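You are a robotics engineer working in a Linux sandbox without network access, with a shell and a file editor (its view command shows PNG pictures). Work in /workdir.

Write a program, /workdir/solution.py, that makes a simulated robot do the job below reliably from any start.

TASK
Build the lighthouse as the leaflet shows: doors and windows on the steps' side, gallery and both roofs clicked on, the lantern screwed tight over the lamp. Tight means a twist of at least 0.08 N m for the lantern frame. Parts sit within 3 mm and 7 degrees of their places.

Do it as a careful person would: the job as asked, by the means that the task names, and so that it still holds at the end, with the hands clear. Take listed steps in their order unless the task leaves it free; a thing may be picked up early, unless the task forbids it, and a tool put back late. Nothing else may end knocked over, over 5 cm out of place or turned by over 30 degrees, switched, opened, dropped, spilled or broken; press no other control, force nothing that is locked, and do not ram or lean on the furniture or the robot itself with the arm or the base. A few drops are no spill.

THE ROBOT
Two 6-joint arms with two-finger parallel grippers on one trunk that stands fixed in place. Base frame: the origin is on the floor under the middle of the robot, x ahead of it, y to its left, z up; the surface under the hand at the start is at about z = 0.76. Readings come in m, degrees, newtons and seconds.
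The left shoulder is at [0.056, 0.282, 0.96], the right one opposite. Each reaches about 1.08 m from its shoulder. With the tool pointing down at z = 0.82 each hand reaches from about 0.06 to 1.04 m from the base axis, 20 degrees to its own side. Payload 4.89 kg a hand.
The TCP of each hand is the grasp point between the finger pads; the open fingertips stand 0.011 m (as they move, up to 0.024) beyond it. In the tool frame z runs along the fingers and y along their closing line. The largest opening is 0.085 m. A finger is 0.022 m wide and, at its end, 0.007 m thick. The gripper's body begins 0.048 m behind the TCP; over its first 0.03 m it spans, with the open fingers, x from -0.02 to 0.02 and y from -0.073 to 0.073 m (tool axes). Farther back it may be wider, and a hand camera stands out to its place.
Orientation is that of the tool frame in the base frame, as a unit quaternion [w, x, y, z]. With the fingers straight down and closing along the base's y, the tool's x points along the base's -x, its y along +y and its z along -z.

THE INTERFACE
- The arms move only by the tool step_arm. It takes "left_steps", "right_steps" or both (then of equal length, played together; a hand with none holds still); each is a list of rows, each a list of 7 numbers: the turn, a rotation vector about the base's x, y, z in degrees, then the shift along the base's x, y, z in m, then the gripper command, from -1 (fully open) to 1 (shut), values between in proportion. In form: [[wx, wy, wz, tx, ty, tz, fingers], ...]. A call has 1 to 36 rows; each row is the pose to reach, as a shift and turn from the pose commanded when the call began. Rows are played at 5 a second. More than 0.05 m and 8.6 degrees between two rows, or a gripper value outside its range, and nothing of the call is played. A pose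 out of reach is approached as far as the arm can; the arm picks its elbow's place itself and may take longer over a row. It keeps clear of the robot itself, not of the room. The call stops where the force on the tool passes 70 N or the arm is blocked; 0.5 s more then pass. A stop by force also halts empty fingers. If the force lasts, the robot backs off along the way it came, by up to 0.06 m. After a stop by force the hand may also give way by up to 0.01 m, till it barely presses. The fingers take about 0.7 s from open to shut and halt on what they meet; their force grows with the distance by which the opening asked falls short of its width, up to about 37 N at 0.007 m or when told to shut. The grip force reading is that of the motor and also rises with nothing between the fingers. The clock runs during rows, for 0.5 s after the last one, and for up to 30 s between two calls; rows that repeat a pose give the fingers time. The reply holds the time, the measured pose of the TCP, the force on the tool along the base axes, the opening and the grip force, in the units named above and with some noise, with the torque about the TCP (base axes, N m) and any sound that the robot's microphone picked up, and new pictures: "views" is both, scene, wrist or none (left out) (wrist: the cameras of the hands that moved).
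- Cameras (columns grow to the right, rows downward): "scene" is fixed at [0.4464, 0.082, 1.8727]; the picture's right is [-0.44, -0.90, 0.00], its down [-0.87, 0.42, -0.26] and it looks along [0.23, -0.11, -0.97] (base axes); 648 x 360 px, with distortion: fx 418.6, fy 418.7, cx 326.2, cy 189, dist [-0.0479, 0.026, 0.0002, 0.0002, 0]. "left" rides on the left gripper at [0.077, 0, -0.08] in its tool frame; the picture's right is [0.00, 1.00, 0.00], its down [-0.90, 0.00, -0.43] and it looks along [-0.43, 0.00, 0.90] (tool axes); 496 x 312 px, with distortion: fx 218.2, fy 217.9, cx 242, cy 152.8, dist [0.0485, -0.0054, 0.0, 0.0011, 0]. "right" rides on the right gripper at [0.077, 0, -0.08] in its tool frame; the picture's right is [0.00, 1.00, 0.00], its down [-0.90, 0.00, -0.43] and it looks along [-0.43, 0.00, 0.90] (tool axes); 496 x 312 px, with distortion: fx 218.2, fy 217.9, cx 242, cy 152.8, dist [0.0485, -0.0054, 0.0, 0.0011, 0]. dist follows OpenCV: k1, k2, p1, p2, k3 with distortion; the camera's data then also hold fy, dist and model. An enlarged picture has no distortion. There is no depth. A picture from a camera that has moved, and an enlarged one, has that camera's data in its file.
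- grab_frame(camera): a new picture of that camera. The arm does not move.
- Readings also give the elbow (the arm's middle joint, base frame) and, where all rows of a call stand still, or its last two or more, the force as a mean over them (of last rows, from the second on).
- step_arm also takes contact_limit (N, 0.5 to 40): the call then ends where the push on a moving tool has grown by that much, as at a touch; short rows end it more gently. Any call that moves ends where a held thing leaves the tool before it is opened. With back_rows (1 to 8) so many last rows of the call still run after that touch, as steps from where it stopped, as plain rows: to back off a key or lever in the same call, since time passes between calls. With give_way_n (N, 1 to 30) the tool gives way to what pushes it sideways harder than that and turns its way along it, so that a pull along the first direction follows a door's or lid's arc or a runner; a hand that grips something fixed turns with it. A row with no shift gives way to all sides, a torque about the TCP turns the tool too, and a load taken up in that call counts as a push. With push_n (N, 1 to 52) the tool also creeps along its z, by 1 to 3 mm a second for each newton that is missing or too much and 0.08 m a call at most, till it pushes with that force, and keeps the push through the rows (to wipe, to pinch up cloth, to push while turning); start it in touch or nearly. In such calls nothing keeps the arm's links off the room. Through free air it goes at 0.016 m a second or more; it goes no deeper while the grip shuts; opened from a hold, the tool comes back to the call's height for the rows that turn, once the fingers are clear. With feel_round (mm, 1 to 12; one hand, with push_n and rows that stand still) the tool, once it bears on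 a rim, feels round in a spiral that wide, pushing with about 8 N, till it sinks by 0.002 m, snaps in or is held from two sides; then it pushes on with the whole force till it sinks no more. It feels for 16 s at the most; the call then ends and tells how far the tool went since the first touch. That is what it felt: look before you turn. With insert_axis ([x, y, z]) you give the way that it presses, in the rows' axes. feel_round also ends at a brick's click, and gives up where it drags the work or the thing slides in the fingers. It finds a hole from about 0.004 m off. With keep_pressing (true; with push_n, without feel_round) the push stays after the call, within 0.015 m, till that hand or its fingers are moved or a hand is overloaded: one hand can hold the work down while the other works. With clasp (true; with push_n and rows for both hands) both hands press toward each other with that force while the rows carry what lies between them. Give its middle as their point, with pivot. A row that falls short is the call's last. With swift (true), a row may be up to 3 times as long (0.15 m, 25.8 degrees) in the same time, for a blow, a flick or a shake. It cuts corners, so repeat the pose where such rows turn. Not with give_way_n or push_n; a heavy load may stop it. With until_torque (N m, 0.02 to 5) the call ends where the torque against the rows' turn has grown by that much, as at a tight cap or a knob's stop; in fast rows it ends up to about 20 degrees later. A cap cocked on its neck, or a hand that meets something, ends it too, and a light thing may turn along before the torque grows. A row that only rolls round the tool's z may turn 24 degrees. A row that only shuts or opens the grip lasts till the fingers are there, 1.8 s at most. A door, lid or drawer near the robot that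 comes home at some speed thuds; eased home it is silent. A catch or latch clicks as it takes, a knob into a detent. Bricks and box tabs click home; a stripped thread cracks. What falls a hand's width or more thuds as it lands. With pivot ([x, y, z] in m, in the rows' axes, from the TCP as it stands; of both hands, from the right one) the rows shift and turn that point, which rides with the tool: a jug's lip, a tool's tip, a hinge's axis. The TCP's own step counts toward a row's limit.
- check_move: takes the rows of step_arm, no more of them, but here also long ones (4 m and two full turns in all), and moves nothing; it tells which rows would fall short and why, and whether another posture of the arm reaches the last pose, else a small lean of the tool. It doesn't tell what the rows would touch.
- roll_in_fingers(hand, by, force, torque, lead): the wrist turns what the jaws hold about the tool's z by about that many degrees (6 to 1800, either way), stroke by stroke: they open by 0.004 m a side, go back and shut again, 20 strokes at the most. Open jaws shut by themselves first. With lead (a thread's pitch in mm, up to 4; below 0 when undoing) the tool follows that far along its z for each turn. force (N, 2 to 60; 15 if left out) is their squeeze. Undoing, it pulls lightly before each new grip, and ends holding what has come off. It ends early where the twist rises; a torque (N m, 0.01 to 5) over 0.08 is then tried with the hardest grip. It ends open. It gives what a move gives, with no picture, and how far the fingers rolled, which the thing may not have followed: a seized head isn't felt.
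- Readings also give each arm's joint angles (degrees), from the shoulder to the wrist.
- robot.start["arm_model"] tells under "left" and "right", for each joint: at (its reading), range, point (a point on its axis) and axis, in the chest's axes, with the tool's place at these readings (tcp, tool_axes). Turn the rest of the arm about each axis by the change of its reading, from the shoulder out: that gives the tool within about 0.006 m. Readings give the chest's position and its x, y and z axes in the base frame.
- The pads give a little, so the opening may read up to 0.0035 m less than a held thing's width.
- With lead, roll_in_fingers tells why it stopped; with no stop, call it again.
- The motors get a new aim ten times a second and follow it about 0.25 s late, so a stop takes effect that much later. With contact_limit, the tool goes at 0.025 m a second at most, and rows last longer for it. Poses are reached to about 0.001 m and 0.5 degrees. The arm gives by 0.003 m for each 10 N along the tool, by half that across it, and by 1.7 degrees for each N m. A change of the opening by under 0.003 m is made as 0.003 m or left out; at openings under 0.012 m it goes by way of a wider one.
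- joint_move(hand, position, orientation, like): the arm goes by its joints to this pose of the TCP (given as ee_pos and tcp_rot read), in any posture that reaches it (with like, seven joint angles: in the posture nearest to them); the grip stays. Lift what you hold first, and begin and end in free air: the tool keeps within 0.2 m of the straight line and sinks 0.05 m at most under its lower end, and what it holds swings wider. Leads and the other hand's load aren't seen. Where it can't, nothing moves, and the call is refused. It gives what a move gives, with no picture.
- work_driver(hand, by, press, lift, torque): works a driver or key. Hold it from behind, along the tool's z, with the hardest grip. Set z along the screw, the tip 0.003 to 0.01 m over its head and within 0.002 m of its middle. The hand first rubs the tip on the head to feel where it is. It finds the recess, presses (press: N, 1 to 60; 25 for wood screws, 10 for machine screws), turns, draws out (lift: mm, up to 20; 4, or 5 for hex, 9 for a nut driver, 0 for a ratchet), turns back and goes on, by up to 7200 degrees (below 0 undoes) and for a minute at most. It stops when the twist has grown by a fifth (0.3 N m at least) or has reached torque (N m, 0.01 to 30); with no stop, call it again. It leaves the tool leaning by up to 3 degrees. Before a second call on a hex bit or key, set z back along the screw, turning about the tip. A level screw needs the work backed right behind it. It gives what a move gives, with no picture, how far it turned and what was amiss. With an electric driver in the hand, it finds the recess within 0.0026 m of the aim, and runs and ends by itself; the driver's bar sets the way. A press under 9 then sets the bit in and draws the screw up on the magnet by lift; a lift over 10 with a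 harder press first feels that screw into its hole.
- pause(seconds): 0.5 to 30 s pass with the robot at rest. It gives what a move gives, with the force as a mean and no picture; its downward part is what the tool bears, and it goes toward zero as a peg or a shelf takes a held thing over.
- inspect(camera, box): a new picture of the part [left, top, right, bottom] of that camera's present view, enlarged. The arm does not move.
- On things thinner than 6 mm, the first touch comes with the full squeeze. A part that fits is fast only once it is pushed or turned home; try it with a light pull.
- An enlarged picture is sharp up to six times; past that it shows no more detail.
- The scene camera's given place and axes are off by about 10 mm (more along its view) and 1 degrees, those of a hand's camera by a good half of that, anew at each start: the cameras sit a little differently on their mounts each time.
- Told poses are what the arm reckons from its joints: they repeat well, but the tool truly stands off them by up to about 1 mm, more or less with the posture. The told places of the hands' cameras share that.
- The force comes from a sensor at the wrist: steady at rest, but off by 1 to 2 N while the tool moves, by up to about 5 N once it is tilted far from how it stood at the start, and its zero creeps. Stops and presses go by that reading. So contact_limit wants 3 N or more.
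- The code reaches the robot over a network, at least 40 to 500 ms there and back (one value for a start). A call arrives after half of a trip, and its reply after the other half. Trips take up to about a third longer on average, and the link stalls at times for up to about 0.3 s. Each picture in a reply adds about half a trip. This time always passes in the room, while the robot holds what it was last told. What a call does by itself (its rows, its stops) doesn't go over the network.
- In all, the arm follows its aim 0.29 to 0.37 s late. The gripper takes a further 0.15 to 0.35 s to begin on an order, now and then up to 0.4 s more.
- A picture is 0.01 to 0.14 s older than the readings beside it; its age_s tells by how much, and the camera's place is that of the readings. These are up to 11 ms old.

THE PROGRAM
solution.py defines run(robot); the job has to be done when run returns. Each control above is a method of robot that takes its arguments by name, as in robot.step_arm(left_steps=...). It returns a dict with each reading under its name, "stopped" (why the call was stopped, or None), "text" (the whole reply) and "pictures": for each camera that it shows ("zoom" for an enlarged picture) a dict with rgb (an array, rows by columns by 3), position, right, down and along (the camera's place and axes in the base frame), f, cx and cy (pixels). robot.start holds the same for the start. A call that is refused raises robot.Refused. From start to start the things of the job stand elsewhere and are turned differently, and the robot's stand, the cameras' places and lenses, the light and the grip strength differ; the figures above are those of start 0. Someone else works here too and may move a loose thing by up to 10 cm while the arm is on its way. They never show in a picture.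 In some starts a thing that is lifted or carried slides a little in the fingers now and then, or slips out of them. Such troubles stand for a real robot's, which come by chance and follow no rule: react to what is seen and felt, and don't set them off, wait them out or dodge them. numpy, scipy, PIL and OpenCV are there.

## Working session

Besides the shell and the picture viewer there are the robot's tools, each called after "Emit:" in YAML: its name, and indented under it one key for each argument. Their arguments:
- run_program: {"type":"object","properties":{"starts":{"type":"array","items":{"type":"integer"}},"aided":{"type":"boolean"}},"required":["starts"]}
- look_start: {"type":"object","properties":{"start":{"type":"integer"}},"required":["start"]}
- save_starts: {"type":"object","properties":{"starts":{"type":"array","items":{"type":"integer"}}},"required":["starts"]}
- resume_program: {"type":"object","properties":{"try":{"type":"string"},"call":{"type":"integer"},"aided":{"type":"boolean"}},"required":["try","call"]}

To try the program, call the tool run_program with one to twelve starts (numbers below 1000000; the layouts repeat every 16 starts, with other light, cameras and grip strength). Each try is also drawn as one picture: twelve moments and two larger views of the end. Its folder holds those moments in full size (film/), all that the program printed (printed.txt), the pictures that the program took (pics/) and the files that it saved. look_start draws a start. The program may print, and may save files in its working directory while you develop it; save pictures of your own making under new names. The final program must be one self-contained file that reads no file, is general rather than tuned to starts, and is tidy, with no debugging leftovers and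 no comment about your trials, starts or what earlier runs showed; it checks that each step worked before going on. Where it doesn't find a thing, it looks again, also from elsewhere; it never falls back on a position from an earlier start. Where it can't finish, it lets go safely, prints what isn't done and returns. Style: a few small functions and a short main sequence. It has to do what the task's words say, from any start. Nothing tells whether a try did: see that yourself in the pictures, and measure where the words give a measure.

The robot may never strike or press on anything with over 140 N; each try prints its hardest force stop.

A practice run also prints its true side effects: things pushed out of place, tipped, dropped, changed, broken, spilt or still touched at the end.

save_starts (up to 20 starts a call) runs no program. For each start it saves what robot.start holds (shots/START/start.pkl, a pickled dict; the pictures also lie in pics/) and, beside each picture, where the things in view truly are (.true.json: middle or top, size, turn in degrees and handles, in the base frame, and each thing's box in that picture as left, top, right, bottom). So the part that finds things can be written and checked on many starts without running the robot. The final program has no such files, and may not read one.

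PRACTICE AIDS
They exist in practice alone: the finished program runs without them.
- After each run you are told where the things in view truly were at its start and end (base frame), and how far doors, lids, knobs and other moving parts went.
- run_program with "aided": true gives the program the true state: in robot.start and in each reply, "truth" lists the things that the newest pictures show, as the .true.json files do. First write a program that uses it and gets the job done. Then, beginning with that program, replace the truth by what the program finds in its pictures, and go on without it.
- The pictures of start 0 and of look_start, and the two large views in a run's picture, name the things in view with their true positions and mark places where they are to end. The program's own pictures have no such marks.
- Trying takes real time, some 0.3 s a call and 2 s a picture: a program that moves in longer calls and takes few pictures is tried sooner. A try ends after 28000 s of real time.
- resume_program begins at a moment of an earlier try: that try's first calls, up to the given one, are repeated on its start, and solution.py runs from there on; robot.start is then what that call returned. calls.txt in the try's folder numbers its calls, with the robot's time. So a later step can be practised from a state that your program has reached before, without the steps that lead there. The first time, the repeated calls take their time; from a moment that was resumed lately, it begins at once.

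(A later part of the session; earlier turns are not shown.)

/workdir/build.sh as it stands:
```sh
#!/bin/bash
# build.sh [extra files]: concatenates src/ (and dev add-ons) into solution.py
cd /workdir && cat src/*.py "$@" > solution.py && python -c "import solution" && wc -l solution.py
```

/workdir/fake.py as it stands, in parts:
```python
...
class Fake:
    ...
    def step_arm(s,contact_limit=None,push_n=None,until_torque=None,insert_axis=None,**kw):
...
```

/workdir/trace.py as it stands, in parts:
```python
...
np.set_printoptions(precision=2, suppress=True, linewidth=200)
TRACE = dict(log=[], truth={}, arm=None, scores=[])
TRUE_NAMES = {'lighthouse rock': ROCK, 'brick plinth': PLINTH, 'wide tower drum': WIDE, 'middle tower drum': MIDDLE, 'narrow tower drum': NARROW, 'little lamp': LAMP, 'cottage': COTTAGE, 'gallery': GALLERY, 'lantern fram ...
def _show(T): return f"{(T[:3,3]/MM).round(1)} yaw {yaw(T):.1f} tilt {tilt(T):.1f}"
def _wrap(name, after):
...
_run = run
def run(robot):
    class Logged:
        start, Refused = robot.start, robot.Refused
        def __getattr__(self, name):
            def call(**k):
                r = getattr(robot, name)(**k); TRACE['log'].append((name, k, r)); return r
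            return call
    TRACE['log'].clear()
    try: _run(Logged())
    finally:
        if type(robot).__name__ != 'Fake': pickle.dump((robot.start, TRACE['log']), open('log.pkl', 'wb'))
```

```bash
cd /workdir && cat src/h_job.py
```

```text
# ---------------------------------------------------------------- choosing a grip

def grip_at(width, twist, pitch, height, depth):
    """A part's pose in the tool frame. The fingertips pass its axis at this height by this depth."""
    tips = pose(np.multiply.outer(height, Z)) @ turn(Z, twist) @ DOWN @ turn(Y, pitch)
    return inv(tips @ pose(np.multiply.outer(depth - fingertips(width), Z)))


def jaw_lines(part, first=0):
    return zip(np.tile(part.widths, 2), first + np.arange(2 * len(part.widths)) * 180 / len(part.widths))


def room_to_take(arm, ground, poses, width):
    return np.min([arm.room(ground, poses @ pose(-back * Z), width) for back in (0, APPROACH / 2, APPROACH)], 0)


def beside(part, goal, hold):
    """The tool's pose that holds a part above a goal and out of the camera's way to it."""
    tool = raised(goal, part.entry + 0.019) @ inv(hold)
    return pose(-unit(tool[..., :3, 0] * (1, 1, 0)) * (part.widths.max() / 2 + 0.014)) @ tool


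def upright_grips(arm, part, goals, pitch):
    """Grips from above that also reach one of these poses of the part: score, hold, width and that pose."""
    here, there = Ground(arm.site, part), Ground(arm.site, part, part.base)
    for (width, twist), higher in product(jaw_lines(part), (0, 2.5 * MM)):
        hold = grip_at(width, twist, pitch, part.band[0] + higher + PAD * np.sin(np.radians(pitch)) / 2, 0)
        start, ends = arm.site.poses[part] @ inv(hold), goals @ inv(hold)
        able = arm.reaches(beside(part, goals, hold)) & arm.reaches(ends @ pose(-APPROACH * Z))
        take = room_to_take(arm, here, start[None], width)[0] if able.any() else 0
        room = np.minimum(take, able * arm.room(there, ends, width)) if take else [0]
        rolls = posture(arm.side, np.r_[[arm.tool, start], ends])[2]
        rolling = abs(rolls[1] - rolls[0]) + abs(rolls[2:] - rolls[1]) + 2 * abs(rolls[2:])
        for i in np.flatnonzero(room):
            yield np.sqrt(room[i]) - rolling[i] / 2000 - 200 * higher + 10 * width + chance.normal(0, 0.03), hold, width, goals[i]


def straight_grip(arm, part, goals):
    """The best grip from above, with the hand leaning no more than its reach asks: hold, width and goal, or None."""
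    for pitch in (0, 8, 16, 24):
        options = list(upright_grips(arm, part, goals, pitch))
        if options:
            return max(options, key=lambda option: option[0])[1:]


def any_grips(arm, part):
    """Grips from any side that leave room for the hand: score, hold and width, the best first."""
    T, ground, options = arm.site.poses[part], Ground(arm.site, part), []
    low = part.band[0] / 3
    axis = np.outer(np.linspace(low, part.band[1], 20), Z)
    for width, twist in jaw_lines(part, np.degrees(np.arctan2(T[2, 1], T[2, 0])) * (len(part.widths) > 4)):
        if abs((T @ turn(Z, twist))[2, 1]) < 0.55:
            holds = grip_at(width, twist, *chance.uniform((-180, low, -4 * MM), (180, part.band[1], 14 * MM), (500, 3)).T)
            x, _, z = np.moveaxis(apply(holds, axis), -1, 0)
            bite = ((abs(x) < PAD - MM) & (z < fingertips(width) - MM)).mean(1) * (part.band[1] - low)
            firm = bite > min(8 * MM, 0.6 * (part.band[1] - low))
            room = room_to_take(arm, ground, T @ inv(holds[firm]), width)
            slant = abs((T @ turn(Z, twist))[2, 1])
            options += [(np.sqrt(r) + 40 * b - 3 * slant, hold, width) for r, b, hold in zip(room, bite[firm], holds[firm]) if r]
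    return sorted(options, key=lambda option: -option[0])


def free_spots(site, part):
    """Points on the boards that are well clear of the other parts, and not far from this one."""
    spots = np.concatenate([apply(T, chance.uniform((-0.08, -0.11, 0.009), (0.08, 0.11, 0.009), (200, 3))) for T in site.boards])
    gaps = np.min([norm((spots - site.middle(other))[:, :2], axis=1) - other.radius for other in site.poses if other is not part], 0)
    return spots[np.argsort(0.12 * norm(spots - site.middle(part), axis=1) - np.minimum(gaps, 0.07))[:40]]


def way_to_set_down(arm, part, grips):
    """The grip, and the pose on a board, that bring a part nearest to standing: hold, width and that pose."""
    ground, spots = Ground(arm.site, part), free_spots(arm.site, part)
    for tipped in (0, 25, 48, 90) if part.squat else (0, 90):
        options = []
        for score, hold, width in grips:
            lean = leaning((DOWN @ hold)[:3, 2])
            if abs(norm(lean) - tipped) < 56 and len(options) < 150:
                goals = resting(part, spots, turn(unit(lean) * tipped - lean) @ DOWN @ hold)
                room = arm.room(ground, goals @ inv(hold), width)
                scores = score + np.sqrt(room) + tilt(goals @ inv(hold)) / 100 - goals[:, 0, 2]
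                options += [(scores[i], hold, width, goals[i]) for i in np.flatnonzero(room > 1)[:10]]
        if options:
            return max(options, key=lambda option: option[0])[1:]
    raise Mishap("there is no room for the hand")


# ---------------------------------------------------------------- handling

def grasp(arm, part, hold, width):
    """Closes the fingers on a part, once a last look has shown it still to be there."""
    site, goal = arm.site, arm.site.poses[part] @ inv(hold)
    arm.opening = width + GAP
    arm.travel(goal @ pose(-APPROACH * Z))
    arm.ease(goal @ pose(-APPROACH * Z))
    if norm(apply(measure(arm, part, site.poses[part]), part.middle) - site.middle(part)) > 3 * MM:
        raise Mishap("it has moved")
    try:
        arm.ease(goal)
        arm.jaws(0)
        if not -4.5 * MM < arm.width - width < 2.5 * MM:
            raise Mishap("the fingers did not close on it as they should")
    except Mishap:
        arm.let_go()
        raise
    arm.part, arm.hold, arm.sounds = part, inv(arm.tool) @ site.poses[part], ""


def take_in_place(arm, part):
    grip = straight_grip(arm, part, arm.site.poses[part][None])
    if not grip:
        raise Mishap("there is no room for the hand")
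    grasp(arm, part, *grip[:2])


def lift(arm):
    arm.move(raised(arm.tool, 0.03), 0.01)


def measure_hold(arm):
    arm.hold = inv(arm.tool) @ measure(arm, arm.part, arm.held)


def line_up(arm, goal):
    """Brings the held part down to a pose, correcting sideways as it goes."""
    arm.ease(raised(goal, 4 * MM) @ inv(arm.hold))
    for above in (2 * MM, 0):
        arm.move(pose((raised(goal, above) - arm.held)[:3, 3] * (0.75, 0.75, 1)) @ arm.tool)


def touch_down(arm, goal):
    """Lowers the held part slowly until it bears, at most to a little below a pose. Returns how far above that it is."""
    arm.move(raised(arm.tool, goal[2, 3] - arm.held[2, 3] - 4 * MM), 1.2 * MM, contact_limit=3)
    return arm.held[2, 3] - goal[2, 3]


def set_down(arm, goal):
    lift(arm)
    arm.travel(raised(goal, 0.03) @ inv(arm.hold))
    try:
        measure_hold(arm)
    finally:
        arm.ease(raised(goal, 8 * MM) @ inv(arm.hold))
        touch_down(arm, goal)
        arm.let_go()


def take_aim(arm, goal):
    """Measures the held part and its base from beside its seat, and returns the goal moved over that base."""
    site, part = arm.site, arm.part
    arm.travel(beside(part, goal, arm.hold))
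    measure_hold(arm)
    try:
        site.poses[part.base] = measure(arm, part.base, site.poses[part.base], (2, 3, 4, 5), goal[:3, 3])
    except Mishap:
        site.built = [other for other in site.built if other is not part.base]
        raise
    return pose(site.seat(part)[:3, 3], goal[:3, :3])


def insert(arm, goal):
    """Sets the held part on its base. Where it only meets the rim, it is tried a little to each side."""
    part = arm.part
    lift(arm)
    for ring_size in (0.7 * MM, 1.4 * MM):
        goal = take_aim(arm, goal)
        arm.travel(raised(goal, part.entry + 0.019) @ inv(arm.hold))
        for x, y in [(0, 0), *polygon(6) * ring_size]:
            line_up(arm, pose([x, y, part.entry + 2 * MM]) @ goal)
            if touch_down(arm, goal) > MM:
                arm.press(6)
            if arm.held[2, 3] - goal[2, 3] < 0.65 * part.entry:
                return
            arm.move(raised(arm.tool, 4 * MM))
    raise Mishap("it does not go onto its base")


def click(arm):
    for newtons in (18, 28, 40):
        if "snap" not in arm.sounds:
            arm.press(newtons)
    if "snap" not in arm.sounds:
        raise Mishap("it did not click")
    arm.site.fast.add(arm.part)


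def swing(arm, start, centre, degrees, step=8, **options):
    """Turns the tool about the vertical through a point, from a pose on but at the height it has."""
    angles = np.linspace(0, degrees, int(abs(degrees) / step) + 2)[1:]
    return arm.play(raised(about(centre, angles) @ start, (arm.tool - start)[2, 3]), **options)


def stroke(arm, start, centre, way):
    """How far the tool can turn about the vertical through a point, from a pose on and this way round."""
    poses = about(centre, way * np.arange(5, 330, 5)) @ start
    room = arm.room(Ground(arm.site, FRAME, LAMP, GALLERY), poses, arm.width)
    return way * 5 * np.cumprod(room > 1).sum()


def screw(arm):
    """Turns the held part clockwise, stroke by stroke, until twice running the twist has passed TIGHT."""
    start, centre, turned, stops = arm.tool, arm.held[:3, 3], 0, 0
    while stops < 2:
        if turned > 1800:
            raise Mishap("it does not get tight")
        if stroke(arm, start, centre, -1) > -40:
            back, height = stroke(arm, start, centre, 1), arm.held[2, 3]
            arm.jaws(arm.width + GAP)
            swing(arm, start, centre, back)
            start = about(centre, back) @ start
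            arm.jaws(0)
            arm.hold = inv(arm.tool) @ pose([*centre[:2], height])
        degrees, before = max(stroke(arm, start, centre, -1), -159), arm.tool
        stopped = swing(arm, start, centre, degrees, push_n=4, until_torque=TIGHT)
        start = about(centre, yaw(arm.tool @ inv(before))) @ start
        turned, stops = turned + max(-degrees, 60), stops + 1 if "torque" in (stopped or "") else 0
    arm.site.fast.add(arm.part)


def twists(arm):
    """Looks at the tower from the side, and returns how far each drum is turned from the rock."""
    site = arm.site
    arm.opening = OPEN
    arm.travel(arm.viewpoint(site.middle(MIDDLE), 0.28, chance.uniform(-30, 30), 25))
    shift = (measure(arm, GALLERY, site.poses[GALLERY], (3, 4)) - site.poses[GALLERY])[:3, 3]
    for part in (WIDE, MIDDLE, NARROW):
        site.poses[part] = pose(-shift) @ measure(arm, part, pose(shift) @ site.poses[part], (2, 3, 4))
    return np.array([site.twist(part) for part in (WIDE, MIDDLE, NARROW)])


def untwist(arm):
    """Tightening drags each drum round within the play of its peg. Turning the gallery back and forth shares that out."""
    site = arm.site
    for _ in range(4):
        turned = twists(arm)
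        if abs(turned).max() < 4.5:
            return
        take_in_place(arm, GALLERY)
        for degrees in (9 - turned[-1], -11):
            swing(arm, arm.tool, arm.held[:3, 3], degrees, 3)
        arm.let_go()
    raise Mishap("the drums stay twisted")


# ---------------------------------------------------------------- the job

TIGHT = 0.22  # N m


def one_of(arms, y):
    """The arm on this side of the rock, once the other has made way."""
    left, right = arms
    arm, other = (left, right) if y > 0 else (right, left)
    other.park()
    return arm


def insist(step, *variants):
    """Tries a step with one set of arguments after another, until it works."""
    for variant in variants[:-1]:
        try:
            return step(*variant)
        except Mishap as trouble:
            print(f"Trying again: {trouble}.")
    return step(*variants[-1])


def get_bearings(arm, x, y):
    arm.site.poses.pop(ROCK, None)
    spot_rock(arm, x, y)
    calibrate(arm)


def first_survey(arm):
    shots = side_shots(arm)
    arm.site.boards.append(find_board(arm, shots))
    arm.sightings = sightings(arm, shots)


def search(site, arms, part):
    """Looks over the table anew, first on the side of the arm that last worked, until a part is seen."""
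    for arm in sorted(arms, key=lambda arm: -arm.readings["t"]):
        one_of(arms, arm.side)
        arm.sightings = sightings(arm, side_shots(arm))
        assign(site, arms)
        if any(other is part and score > 0.35 and T is site.poses.get(part) for score, other, T in arm.sightings):
            return
    if part not in site.poses:
        raise Mishap("it is not to be seen")


def bring(arm, part):
    """Puts a part on its base and says so, or else only stands it up on a board because it lay awkwardly."""
    site = arm.site
    grip = straight_grip(arm, part, site.seat(part) @ turn(Z, np.arange(part.ways) * 360 / part.ways))
    try:
        hold, width, goal = grip or way_to_set_down(arm, part, any_grips(arm, part))
        grasp(arm, part, hold, width)
    except Mishap:
        del site.poses[part]
        raise
    (insert if grip else set_down)(arm, goal)
    return bool(grip)


def add(site, arms, part):
    """One go at getting a part into its place."""
    if part not in site.poses:
        search(site, arms, part)
    arm = one_of(arms, (site.middle(part) - site.middle(ROCK))[1])
    examine(arm, part)
    fasten = click if part.clicks else screw if part is FRAME else None
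    if not site.is_seated(part, 0.65 * part.entry if fasten else 2.5 * MM):
        site.fast.discard(part)
        if not bring(arm, part):
            return
    elif fasten and part not in site.fast:
        take_in_place(arm, part)
    if arm.part:
        try:
            fasten and fasten(arm)
        finally:
            arm.let_go()
        site.poses[part] = measure(arm, part, site.poses[part])
    if not site.is_seated(part):
        site.fast.discard(part)
        raise Mishap("it does not sit as it should")
    site.poses[part] = pose([*site.poses[part][:2, 3], site.seat(part)[2, 3]]) @ turn(Z, yaw(site.poses[part]))
    site.built.append(part)
    if part is FRAME:
        insist(untwist, [arm], [arm])


def free_hand(arm):
    if arm.part:
        set_down(arm, way_to_set_down(arm, arm.part, [(0, arm.hold, arm.width)])[2])


def build(site, arms):
    for arm in arms:
        insist(get_bearings, *[(one_of(arms, arm.side), x, y) for x, y in ((0.7, 0), (0.6, -0.15), (0.75, 0.15))])
        insist(first_survey, [arm], [arm], [arm])
    assign(site, arms)
    goes = Counter()
    while site.loose() and goes[site.loose()[0]] < 10:
        part = site.loose()[0]
        goes[part] += 1
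        try:
            for arm in arms:
                free_hand(arm)
            add(site, arms, part)
        except Mishap as trouble:
            print(f"The {part.name}: {trouble}.")


def run(robot):
    site = Site()
    arms = Arm(robot, site, "left", 1), Arm(robot, site, "right", -1)
    for step, *arguments in [(build, site, arms), *((step, arm) for step in (free_hand, Arm.park) for arm in arms)]:
        try:
            step(*arguments)
        except Mishap as trouble:
            print(f"Gave up: {trouble}.")
    missing = ", ".join(part.name for part in LEAFLET_ORDER if part not in site.built or not site.is_seated(part))
    print(f"Not done: {missing}." if missing else "The lighthouse is built.")
```

```bash
cd /workdir && cat dv.py && cat fake.py | head -220
```

```text
# dev helpers on top of src/
import glob,pickle,json,sys,time,os
for f in sorted(glob.glob('/workdir/src/*.py')): exec(compile(open(f).read(),f,'exec'))
from PIL import Image
np.set_printoptions(precision=2,suppress=True,linewidth=200)
NAMES={'lighthouse rock':ROCK,'brick plinth':PLINTH,'wide tower drum':WIDE,'middle tower drum':MIDDLE,'narrow tower drum':NARROW,'little lamp':LAMP,'cottage':COTTAGE,'gallery':GALLERY,'lantern frame':FRAME,'pointed lantern roof':CAP,'cottage roof':ROOF}
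def draw(shot,items,scale=1,text=None):
    im=cv2.resize(shot.rgb.clip(0,255).astype(np.uint8),None,fx=scale,fy=scale,interpolation=cv2.INTER_CUBIC)
    for shape,T in items:
        idx,pix,ac,pa=visible_edges(shot,shape,T)
        for p in pix: cv2.circle(im,tuple(np.round((p+.5)*scale-.5).astype(int).tolist()),0 if scale<=1.5 else 1,(0,255,0),-1)
    if text: cv2.putText(im,text,(3,14),0,.45,(255,0,255),1)
    return im
PAL=np.array([(255,255,255),(60,0,160),(255,0,0),(0,0,0),(255,255,0),(130,130,130),(200,150,90),(0,130,255)],float)
def paints(shot): return (np.einsum('phw,pc->hwc',shot.shares[:8]%2,PAL)*np.where(shot.shares[0]<0,.5,1)[...,None]).astype(np.uint8)
def montage(ims,out='v/a.png',cols=3):
    h=max(i.shape[0] for i in ims);w=max(i.shape[1] for i in ims)
    W=np.zeros((h*((len(ims)+cols-1)//cols),w*cols,3),np.uint8)
    for k,i in enumerate(ims): W[(k//cols)*h:(k//cols)*h+i.shape[0],(k%cols)*w:(k%cols)*w+i.shape[1]]=i
    Image.fromarray(W).save(out)
def truth(s):
    T={}
    for f in glob.glob(f'/workdir/shots/{s%16}/pics/*.true.json')+glob.glob(f'/workdir/shots/{s%16+16}/pics/*.true.json'):
        for t in json.load(open(f))['things']:
            if t['name'] in NAMES: T[NAMES[t['name']]]=t
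    return T
def wrap(a,p=360): return (a+p/2)%p-p/2
def quat(p,q): return pose(p,Rotation.from_quat(np.roll(q,-1)).as_matrix())
class Replay:
    """Sections of a survey log: (mark, [(tool pose, width, picture)])."""
    def __init__(s,folder):
        s.start,log=pickle.load(open(f'/workdir/runs/{folder}/log.pkl','rb')); s.sections=[]; last=s.start; s.truth={}
        for n,k,r in [(0,0,s.start)]+log:
            for t in (r or {}).get('truth') or []:
                if t['name'] in NAMES: s.truth[NAMES[t['name']]]=t
            if n=='mark': s.sections.append((k,[]))
            elif n=='inspect': h=k['camera']; s.sections[-1][1].append((quat(last[h+'_ee_pos'],last[h+'_tcp_rot']),last[h+'_gripper_width'],r['pictures']['zoom']))
            elif n: last=r
    def shots(s,views,mount,wood,depth=1): return [Shot(p,mount,wood,[(gripper(round(w/MM)),T)],depth) for T,w,p in views]
# rough local stand-in for the robot: logic tests only
exec(open('/workdir/dv.py').read())
RGB=dict(w=(225,220,210),n=(30,32,90),r=(200,38,30),k=(42,40,38),y=(225,170,25),s=(150,142,122),p=(222,185,125),c=(20,80,155))
RGBA=np.array([RGB[c] for c in PAINTS],float)
TABLE=Shape([post(SQUARE,(300,1000),1,'c')])
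def layout(s):
    th={}
    for f in [f for k in (0,16,32) for f in glob.glob(f'/workdir/shots/{s%16+k}/pics/*.true.json')]:
        for t in json.load(open(f))['things']: th[t['name'],t['centre'][1]>0.05 and 'board' in t['name']]=t
    boards=[pose([*t['centre'][:2],.76])@turn(Z,t['yaw']+90) for (n,_),t in th.items() if 'board' in n]
    P={}
    for (n,_),t in th.items():
        if n not in NAMES: continue
        p=NAMES[n]; c=np.array(t['centre']); T=turn(Z,t['yaw'])
        if t['tilt']>3:
            B=min(boards,key=lambda B:norm(B[:3,3]-c)); q=apply(inv(B),c)[:2]; k=np.argmax(abs(q)-(.12,.155)); out=B[:3,k]*np.sign(q[k])
            T=turn(np.cross(Z,out),t['tilt'])@T; T=pose(c-apply(T,p.middle))@T; T[2,3]+=.76-apply(T,p.corners)[:,2].min()
        else: T=pose([*c[:2],t['foot_top_z'][0]])@T
        P[p]=T
    return boards,P
def render(items,C,f,cx,cy,W=496,H=312,S=2):
    f,cx,cy=f*S,(cx+.5)*S-.5,(cy+.5)*S-.5; W*=S;H*=S
    zb=np.zeros((H,W),np.float32); im=np.zeros((H,W,3),np.float32)+(170,135,95)
    for shape,T in items:
        tri=apply(inv(C)@T,shape.triangles); n=np.tile(shape.normal,(2,1))@T[:3,:3].T
        col=RGBA[np.tile(shape.paint,2)]*(.72+.28*n@unit(np.array([.3,.4,1])))[:,None]
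        pix=tri[...,:2]*f/np.maximum(tri[...,2:],1e-3)+(cx,cy); behind=(tri[...,2]<.005)
        ok=(np.linalg.det(tri)<-1e-13)&~behind.all(1)&(behind.any(1)|((pix.max(1)>0).all(1)&(pix.min(1)<(W,H)).all(1)))
        if shape.radius>.12 and shape.paint[0]==3: ok&=~behind.any(1)
        Mi=inv(tri[ok].swapaxes(1,2))
        for M,p,b,c in zip(Mi,pix[ok],behind[ok].any(1),col[ok]):
            x0,y0=(0,0) if b else np.clip(p.min(0),0,(W,H)).astype(int); x1,y1=(W,H) if b else np.clip(p.max(0)+2,0,(W,H)).astype(int)
            M=M.astype(np.float32); u=(np.arange(x0,x1,dtype=np.float32)-np.float32(cx))/np.float32(f); v=(np.arange(y0,y1,dtype=np.float32)[:,None]-np.float32(cy))/np.float32(f)
            w=[M[i,0]*u+(M[i,1]*v+M[i,2]) for i in range(3)]; d=w[0]+w[1]+w[2]
            m=(w[0]>=0)&(w[1]>=0)&(w[2]>=0)&(d>zb[y0:y1,x0:x1]); zb[y0:y1,x0:x1][m]=d[m]; im[y0:y1,x0:x1][m]=c
    im=cv2.GaussianBlur(cv2.resize(im,None,fx=1/S,fy=1/S,interpolation=cv2.INTER_AREA),(0,0),.7)
    return (im+np.random.normal(0,2,im.shape)).clip(0,255).astype(np.uint8)
@lru_cache(None)
def hulls(shape): return [ConvexHull(s).equations for s in shape.solids if np.ptp(s,axis=0).min()>2.5*MM]
def inside(shape,T,pts,slack=.3*MM):
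    q=apply(inv(T),pts); q=q[norm(q-shape.middle,axis=1)<shape.radius]
    return len(q) and any(((q@E[:,:3].T+E[:,3]).max(1)<-slack).any() for E in hulls(shape))
class Fake:
    class Refused(Exception): pass
    def __init__(s,seed,moves=0,slips=0,slides=0):
        s.rng=np.random.default_rng(seed); s.boards,s.P=layout(seed); s.t=0; s.moves,s.slips,s.slides=moves,slips,slides; s.n=0; s.pics=0
        st=pickle.load(open(f'/workdir/shots/{seed%16}/start.pkl','rb')); s.T={h:quat(st[h+'_ee_pos'],st[h+'_tcp_rot']) for h in ('left','right')}
        s.eye={h:inv(s.T[h])@told_place(st['pictures'][h]) for h in s.T}; s.lens=st['pictures']; s.start=st
        s.mount={h:pose(s.rng.normal(size=3)*4*MM)@turn(s.rng.normal(size=3)*.4) for h in s.T}
        s.w={h:.085 for h in s.T}; s.held={h:None for h in s.T}; s.fast=set(); s.turned=0; s.events=[]; s.keep=[]
        back=max(apply(B,BOARD.corners)[:,0].max() for B in s.boards)+.03; R=s.P[ROCK]
        s.leaf=(Shape([post(SQUARE,(2,210),335,'w')]),pose([max(back,R[0,3]+.11),R[1,3],.76])@turn(Y,36))
        s.front=min(min(apply(B,BOARD.corners)[:,0].min() for B in s.boards)-.06,.5)
    def ev(s,*a): s.events.append(a[0]); print('   [world %.0fs]'%s.t,*a)
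    def things(s): return [(TABLE,pose([s.front+.3,0,.759])),s.leaf,*[(BOARD,B) for B in s.boards],*s.P.items()]
    def seat(s,p): return s.P[ROCK]@p.seat
    def onseat(s,p,T=None):
        T=s.P[p] if T is None else T; d=(T-s.seat(p))[:3,3]; return p is ROCK or (norm(d[:2])<3*MM and d[2]<p.entry-MM and tilt(T)<6)
    def floor(s,p,T,push):
        S=s.seat(p); d=norm((T-S)[:2,3]); per=360/p.ways if p.ways>2 else 180 if p in (ROOF,COTTAGE) else 90
        if d<.02 and tilt(T)<15 and s.onseat(p.base) and T[2,3]>S[2,3]-.02:
            tol={CAP:.55,FRAME:1,LAMP:1.2}.get(p,1.7 if push else .8)*MM
            if T[2,3]>S[2,3]+p.entry-1.5*MM and (d>tol or (p.ways<3 and abs(wrap(yaw(T)-yaw(S),per))>6)): return S[2,3]+p.entry
            if p.clicks and p not in s.fast and push<22: return S[2,3]+1.5*MM
            return S[2,3]+(max(4.5-s.turned/240,0)*MM if p is FRAME else 0)
        c=apply(T,p.corners); m=apply(T,p.middle); g=s.ground(m)
        return T[2,3]+g-c[:,2].min() if tilt(T)<8 or tilt(T)>40 or g==.76 else T[2,3]+.76-c[:,2].min()
    def ground(s,m):
        if inside(ROCK,s.P[ROCK],np.array([[*m[:2],.78]])): return .784
        return .769 if any((abs(apply(inv(B),m)[:2])<(.12,.155)).all() for B in s.boards) else .76
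    def settle(s,p,T):
        if s.onseat(p,T): S=s.seat(p); T=level(T); T[:2,3]=S[:2,3]; s.P[p]=T; return
        com=p.skin.mean(0)*(0,0,1); E=p.hull.equations; dirs=unit(s.rng.normal(size=(1,3))*.01-T[2,:3])
        for _ in range(300):
            k=(p.corners-com)@dirs[0]; c=p.corners[k.argmax()]-com; dirs=unit(dirs-.02*unit(c-k.max()*dirs[0]))
        n=E[(E[:,:3]@dirs[0]).argmax(),:3]; m=apply(T,p.middle); R=pose(axes=T[:3,:3]); R=turn(-leaning(-R[:3,:3]@n))@R
        for i in range(200):
            q=m+s.rng.normal(size=3)*i*.0004
            if all(o is p or norm((apply(s.P[o],o.middle)-q)[:2])>p.radius+o.radius*.9 for o in s.P if o is not ROCK) and len({s.ground(q+p.radius*np.r_[d,0]) for d in polygon(8)})==1 and s.front+.03<q[0]<s.leaf[1][0,3]-p.radius: break
        T=pose(q-apply(R,p.middle))@R; T[2,3]+=s.ground(q)-apply(T,p.corners)[:,2].min(); s.P[p]=T
    def bump(s,h,T):
        pts=np.r_[apply(T,gripper_points(round(s.w[h]/MM))),(posture(1 if h=='left' else -1,T)[0][:,None]+BALL*.9).reshape(-1,3)]
        if (pts[:,2]<.7597).any(): return 'table'
        mine=s.held[h] and s.held[h][0]
        for sh,P in s.things()[1:]:
            if sh is mine or (sh is GALLERY and mine in (None,LAMP,FRAME) and norm((T-P)[:2,3])<.006 and s.onseat(sh)): continue
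            if inside(sh,P,pts,1.8*MM if sh in LEAFLET_ORDER else .3*MM): return getattr(sh,'name','leaflet')
            if mine and sh not in (mine.base,BOARD,ROCK) and norm((s.P[mine]-s.seat(mine))[:2,3])>.005 and inside(sh,P,apply(T@s.held[h][1],mine.skin[:200]),MM): return 'held part on '+getattr(sh,'name','leaflet')
    def fingers(s,h,w):
        T=s.T[h]
        if s.held[h]:
            if w>s.w[h]: p=s.held[h][0]; s.held[h]=None; s.w[h]=w; (p is GALLERY and p in s.fast) or (tilt(s.P[p])>8 and s.ev('released tilted',p.name,tilt(s.P[p])), s.settle(p,s.P[p]))
            return
        if w<s.w[h]:
            best=None
            for p in LEAFLET_ORDER:
                q=apply(inv(T)@s.P[p],np.r_[p.skin,p.edge_points]); q=q[(abs(q[:,0])<.011)&(q[:,2]<fingertips(s.w[h]*.8))&(q[:,2]>-.015)&(abs(q[:,1])<s.w[h]/2+.002)]
                if len(q)>3 and np.ptp(q[:,1])>w and (not best or np.ptp(q[:,1])>np.ptp(best[1][:,1])): best=p,q
            if best:
                p,q=best; H=inv(T)@s.P[p]; H[1,3]-=apply(H,Z*.01)[1]; w=min(np.ptp(q[:,1]),p.widths.max()); s.held[h]=[p,H]
        s.w[h]=w
    def step_arm(s,contact_limit=None,push_n=None,until_torque=None,insert_axis=None,**kw):
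        (h,rows),=kw.items(); h=h[:-6]; rows=np.array(rows); T0=s.T[h]; stop=None; heard=''; s.n+=1; side=1 if h=='left' else -1
        poses=[pose(T0[:3,3]+r[3:6])@turn(r[:3])@pose(axes=T0[:3,:3]) for r in rows]
        for A,B in zip([T0]+poses,poses):
            if norm((A-B)[:3,3])>.05 or norm(rotation(B@inv(A)))>8.6: raise s.Refused('row too long')
        if len(rows)>36 or abs(rows[:,6]).max()>1: raise s.Refused('rows')
        s.fingers(h,(1-rows[0,6])*.0425)
        if norm(rows[-1,:3])>1 and not until_torque: poses[-1]=pose(s.rng.normal(size=3)*.3*MM)@poses[-1]
        for B in poses:
            A=s.T[h]; d=norm((A-B)[:3,3]); n=int(d/(.5*MM if contact_limit==3 else 3*MM if contact_limit else .02))+1; s.t+=max(.2,d/.025 if contact_limit else 0)
            _,_,roll,st=posture(side,B)
            if abs(roll)>175 or abs(roll-posture(side,A)[2])>30 or st>.817: s.ev('LIMIT',roll,st); stop='blocked'; break
            for k in np.arange(1,n+1)/n:
                T=pose(A[:3,3]+(B-A)[:3,3]*k)@turn(rotation(B@inv(A))*k)@pose(axes=A[:3,:3]); hit=s.bump(h,T) if T[2,3]<1.12 else None
                if hit and not s.bump(h,s.T[h]): s.ev('touch' if contact_limit else 'COLLISION',hit); stop='force'; break
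                if s.held[h]:
                    p,H=s.held[h]; Q=T@H; dy=wrap(yaw(Q)-yaw(s.P[p]))
                    if p is GALLERY and p in s.fast:
                        for i,o in enumerate((NARROW,MIDDLE,WIDE,PLINTH)):
                            s.P[o]=s.P[o]@turn(Z,dy); rel=wrap(yaw(s.P[o])-yaw(s.P[o.base])); dy=rel-np.clip(rel,-3.7,3.7)
                    if p is FRAME and push_n and s.onseat(p,Q):
                        s.turned-=dy
                        if s.turned>1080:
                            s.fast.add(p); stop='the torque rose'; s.turned=1080
                            for i,o in enumerate((PLINTH,WIDE,MIDDLE,NARROW)): s.P[o]=s.seat(o)@turn(Z,-3.7*(i+1))
                    z=s.floor(p,Q,push_n or 0)
                    if push_n:
                        T[2,3]+=z-Q[2,3]
                        if p.clicks and p not in s.fast and abs(z-s.seat(p)[2,3])<1e-6: s.fast.add(p); heard='\nheard: snap'
                    elif p not in s.fast and Q[2,3]<z-1e-5 and T[2,3]<s.T[h][2,3]-1e-5:
                        T[2,3]+=z-Q[2,3]; stop='force'
                        if not contact_limit and p not in s.fast: s.ev('unguarded contact',p.name)
                    s.P[p]=T@H
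                s.T[h]=T
                if stop: break
            if s.held[h] and not (stop or contact_limit or push_n) and d>.005:
                p,H=s.held[h]
                if s.rng.random()<s.slips:
                    s.held[h]=None; s.w[h]=0; stop='the held thing left the tool'; Q=s.P[p]
                    s.settle(p,nudge(Q,s.rng.normal(size=3)*.02,s.rng.normal(size=3)*min((Q[2,3]-.77)*10,1.5),p.middle)); s.ev('slip',p.name,tilt(s.P[p]),s.P[p][:3,3])
                elif s.rng.random()<s.slides:
                    s.held[h][1]=H=pose(s.rng.normal(size=3)*(.0015,0,.001)+Z*.002)@turn(Y,s.rng.normal()*5)@H; s.P[p]=s.T[h]@H; s.ev('slide',p.name)
            if not s.held[h] and s.moves:
                for p in LEAFLET_ORDER:
                    if norm(apply(s.P[p],p.middle)-s.T[h][:3,3])<.11 and not s.onseat(p) and s.rng.random()<s.moves:
                        s.settle(p,pose(np.r_[unit(s.rng.normal(size=2))*s.rng.uniform(.03,.1),0])@s.P[p]); s.ev('moved',p.name)
            if stop: break
        s.t+=.8; r=dict(stopped=stop,text='x'+heard,t=s.t)
        for k,T in s.T.items():
            r.update({k+'_ee_pos':T[:3,3].round(4).tolist(),k+'_tcp_rot':np.roll(Rotation.from_matrix(T[:3,:3]).as_quat(),1).round(3).tolist(),k+'_gripper_width':round(s.w[k],4),k+'_force':[0,0,0],k+'_moment':[0,0,0]})
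        return r
    def inspect(s,camera,box):
        l,t,r,b=box; assert 0<=l<r<=496 and 0<=t<b<=312,box
        L=s.lens[camera]; k=min(496/(r-l),312/(b-t)); f,cx,cy=L['f']*k,(L['cx']-l+.5)*k-.5,(L['cy']-t+.5)*k-.5; C=s.T[camera]@s.eye[camera]; s.t+=.4; s.pics+=1
        rgb=render(s.things()+[(gripper(round(s.w[camera]/MM)),s.T[camera])],C@s.mount[camera],f,cx,cy); s.keep=(s.keep+[rgb])[-24:]
        return dict(pictures=dict(zoom=dict(rgb=rgb,f=f,cx=cx,cy=cy,position=C[:3,3],right=C[:3,0],down=C[:3,1],along=C[:3,2])))
    def verdict(s):
        bad=[p.name for p in LEAFLET_ORDER if not s.onseat(p) or abs((s.P[p]-s.seat(p))[2,3])>.002 or (p.ways<3 and abs(wrap(yaw(s.P[p])-yaw(s.seat(p)),360/p.ways))>7) or ((p.clicks or p is FRAME) and p not in s.fast)]
        return f"{'OK' if not bad else 'BAD '+str(bad)} t={s.t:.0f} calls={s.n} pics={s.pics} {dict(Counter(s.events))}"
def no_vision():
    G=globals(); jig=lambda p,T,k=1: nudge(T,chance.normal(size=3)*.2*MM*k,chance.normal(size=3)*.004*k,p.middle)
    def look(arm,target=None,radius=np.inf,at=None): arm.robot.pics+=1; return arm
    def spot_rock(arm,x,y): lookout(arm,x,y); arm.site.poses[ROCK]=robot.P[ROCK].copy()
    def calibrate(arm): [view(arm,ROCK,arm.site.middle(ROCK),.11,.26,r,l) for r,l in CALIBRATION_VIEWS]
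    def find_board(arm,shots): return max(robot.boards,key=lambda B:B[1,3]*arm.side)
    def sightings(arm,shots): return [(.45,p,jig(p,robot.P[p],10)) for p in arm.site.loose() if (robot.P[p]-robot.P[ROCK])[1,3]*arm.side>-.1]
    def near(p,T,d): return norm(apply(T,p.middle)-apply(robot.P[p],p.middle))<d
    def locate(p,shots,poses,*a): return jig(p,robot.P[p]) if near(p,shots[0].site.poses[p],.025) else shots[0].site.poses[p]
    def refit(p,shots,starts,fixed=()):
        T=robot.P[p] if p.ways<3 else robot.P[p]@turn(Z,yaw(inv(robot.P[p])@starts[0]))
        return jig(p,T) if near(p,starts[0],.01) else starts[0]
    def evidence(p,shots,T): return .5 if near(p,T,.002) else .1
    def agreement(p,shots,T): return np.full(100,evidence(p,shots,T))
    def front_found(p,shots,T): return T,50
    def evolve(p,shots,poses,*a): return .5,poses[0]
    Arm.look=look
    for f in (spot_rock,calibrate,find_board,sightings,locate,refit,evidence,agreement,front_found,evolve): G[f.__name__]=f
if __name__=='__main__':
    if os.environ.get('FAST'): no_vision()
    if os.environ.get('TRACE'): exec(open('/workdir/trace.py').read())
    for seed in sys.argv[1].split(','):
        t0=time.time(); robot=Fake(int(seed),*map(float,sys.argv[2:])); chance=np.random.default_rng(0)
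        try: run(robot)
        finally: print('==',seed,robot.verdict(),'%.0fs'%(time.time()-t0),flush=True); robot.keep and montage([k[::2,::2] for k in robot.keep],f'/workdir/v/f{seed}.png',6)
```

View /workdir/start0/pics/000_scene.png

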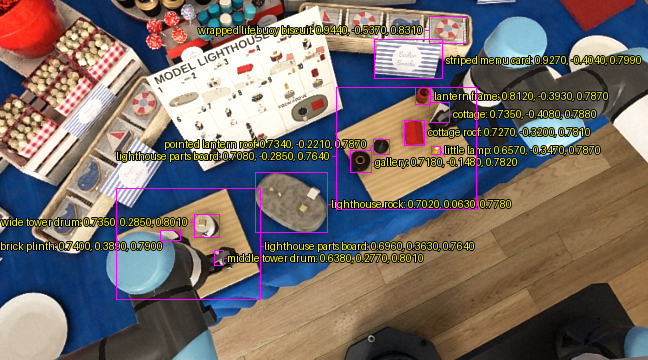

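```bash
cd /workdir && cat > solution.py <<'E'
def run(robot):
    rows=[[0,0,0,0,0,0,-1]]*5
    for kw in (dict(push_n=6, insert_axis=[0,0,-1]), dict(push_n=6, insert_axis=[0.5,0,-1])):
        try:
            r=robot.step_arm(left_steps=rows, **kw); print(r['left_ee_pos'], r['stopped'], r['text'][:300])
        except robot.Refused as e: print('refused', e)
E
python - <<'E'
import re
s=open('/workdir/trace.py').read()
s=s.replace("def _show(T)","_lines = []\n_print = print\ndef print(*a):\n    line = ' '.join(map(str, a)); _lines.append(line)\n    if not line.startswith('  #') or TRACE.get('loud'): _print(line)\ndef _show(T)")
s=s.replace("    TRACE['log'].clear()\n","    TRACE['log'].clear(); _lines.clear(); TRACE['loud'] = type(robot).__name__ == 'Fake'\n")
s=s.replace("pickle.dump((robot.start, TRACE['log']), open('log.pkl', 'wb'))","pickle.dump((robot.start, TRACE['log']), open('log.pkl', 'wb')); open('trace.txt', 'w').write('\\n'.join(_lines) + '\\n')")
open('/workdir/trace.py','w').write(s)
E
tail -15 trace.py; df -h /workdir | tail -1; du -sh runs
```

```text
def _traced_press(arm, n):
    _press(arm, n); print(f"  #{len(TRACE['log'])} press {n} {(arm.held-arm.site.seat(arm.part))[:3,3]/MM} F {arm.readings[arm.name+'_force']} {arm.sounds}")
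Arm.press = _traced_press
_run = run
def run(robot):
    class Logged:
        start, Refused = robot.start, robot.Refused
        def __getattr__(self, name):
            def call(**k):
                r = getattr(robot, name)(**k); TRACE['log'].append((name, k, r)); return r
            return call
    TRACE['log'].clear(); _lines.clear(); TRACE['loud'] = type(robot).__name__ == 'Fake'
    try: _run(Logged())
    finally:
        if type(robot).__name__ != 'Fake': pickle.dump((robot.start, TRACE['log']), open('log.pkl', 'wb')); open('trace.txt', 'w').write('\n'.join(_lines) + '\n')
/dev/vda        252G  2.3G   79G   3% /
647M	runs
```

Emit:
run_program:
  starts: [0]
  aided: true

```text
start 0: the program ran to its end; ended at 4 s after 2 calls; force stops 0; side effects: none; picture: runs/012_start0/film.png
truly, at the start (base frame, m): lighthouse rock middle [0.702, 0.063, 0.778], turned 33.0 degrees; brick plinth middle [0.74, 0.389, 0.79], turned -65.0 degrees; wide tower drum middle [0.735, 0.285, 0.801], turned -121.0 degrees; middle tower drum middle [0.638, 0.277, 0.801], turned -159.0 degrees; narrow tower drum middle [0.648, 0.496, 0.8], turned -102.0 degrees; little lamp middle [0.657, -0.347, 0.787], turned 44.0 degrees; cottage middle [0.735, -0.408, 0.788], turned 125.0 degrees; gallery middle [0.718, -0.148, 0.782], turned 119.0 degrees; lantern frame middle [0.812, -0.393, 0.787], turned -173.0 degrees; pointed lantern roof middle [0.734, -0.221, 0.787], turned 16.0 degrees; cottage roof middle [0.727, -0.32, 0.781], turned 157.0 degrees; lighthouse parts board middle [0.708, -0.285, 0.764], turned -88.0 degrees; lighthouse parts board middle [0.696, 0.363, 0.764], turned -91.0 degrees; striped menu card middle [0.927, -0.404, 0.799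], turned -121.0 degrees; wrapped lifebuoy biscuit middle [0.944, -0.537, 0.831], turned -119.0 degrees
truly, at the end (base frame, m): lighthouse rock middle [0.702, 0.063, 0.778], turned 33.0 degrees; brick plinth middle [0.74, 0.389, 0.79], turned -65.0 degrees; wide tower drum middle [0.735, 0.285, 0.801], turned -121.0 degrees; middle tower drum middle [0.638, 0.277, 0.801], turned -159.0 degrees; narrow tower drum middle [0.648, 0.496, 0.8], turned -102.0 degrees; little lamp middle [0.657, -0.347, 0.787], turned 44.0 degrees; cottage middle [0.735, -0.408, 0.788], turned 125.0 degrees; gallery middle [0.718, -0.148, 0.782], turned 119.0 degrees; lantern frame middle [0.812, -0.393, 0.787], turned -173.0 degrees; pointed lantern roof middle [0.734, -0.221, 0.787], turned 16.0 degrees; cottage roof middle [0.727, -0.32, 0.781], turned 157.0 degrees; lighthouse parts board middle [0.708, -0.285, 0.764], turned -88.0 degrees; lighthouse parts board middle [0.696, 0.363, 0.764], turned -91.0 degrees; striped menu card middle [0.927, -0.404, 0.799], turned -121.0 degrees; wrapped lifebuoy biscuit middle [0.944, -0.537, 0.831], turned -119.0 degrees
[0.5758, 0.273, 1.0445] None t: 1.9
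left_ee_pos: [0.5758, 0.273, 1.0445]
left_tcp_rot: [0.0, 0.0, 1.0, 0.0]
left_force: [0.1, 0.2, 0.3]
left_mean force: [0.12, 0.25, -0.15]
left_moment: [-0.05, 0.02, 0.02]
left_gripper_width: 0.085
left_grip_force: 0.1
left_joint angles: [1.4, 5.3, 0.0, 98.9, 104.3, 90.0, 1.5]
left_elbow: [0.09
[0.5797, 0.2731, 1.0364] None t: 3.9
left_ee_pos: [0.5797, 0.2731, 1.0364]
left_tcp_rot: [0.0, 0.0, 1.0, 0.0]
left_force: [0.2, 0.1, 0.0]
left_mean force: [0.2, 0.3, 0.1]
left_moment: [-0.01, 0.02, 0.02]
left_gripper_width: 0.085
left_grip_force: 0.0
left_joint angles: [1.4, 6.1, 0.0, 99.3, 105.5, 90.0, 1.4]
left_elbow: [0.1049,
```

```bash
cd /workdir && python - <<'E'
s=open('/workdir/trace.py').read()
s=s.replace("""                r = getattr(robot, name)(**k); TRACE['log'].append((name, k, r)); return r
""","""                r = getattr(robot, name)(**k); TRACE['log'].append((name, k, r))
                if r.get('t', 0) > TRACE['t_max'] or sum(not l.startswith('  #') for l in _lines) > TRACE['mishaps']: raise KeyboardInterrupt
                return r
""")
s=s.replace("    try: _run(Logged())\n","    try: _run(Logged())\n    except KeyboardInterrupt: print('DEV ABORT')\n")
s=s.replace("TRACE = dict(log=[],","TRACE = dict(t_max=1300, mishaps=6, log=[],")
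open('/workdir/trace.py','w').write(s)
E
./build.sh trace.py
```

```text
1314 solution.py
```

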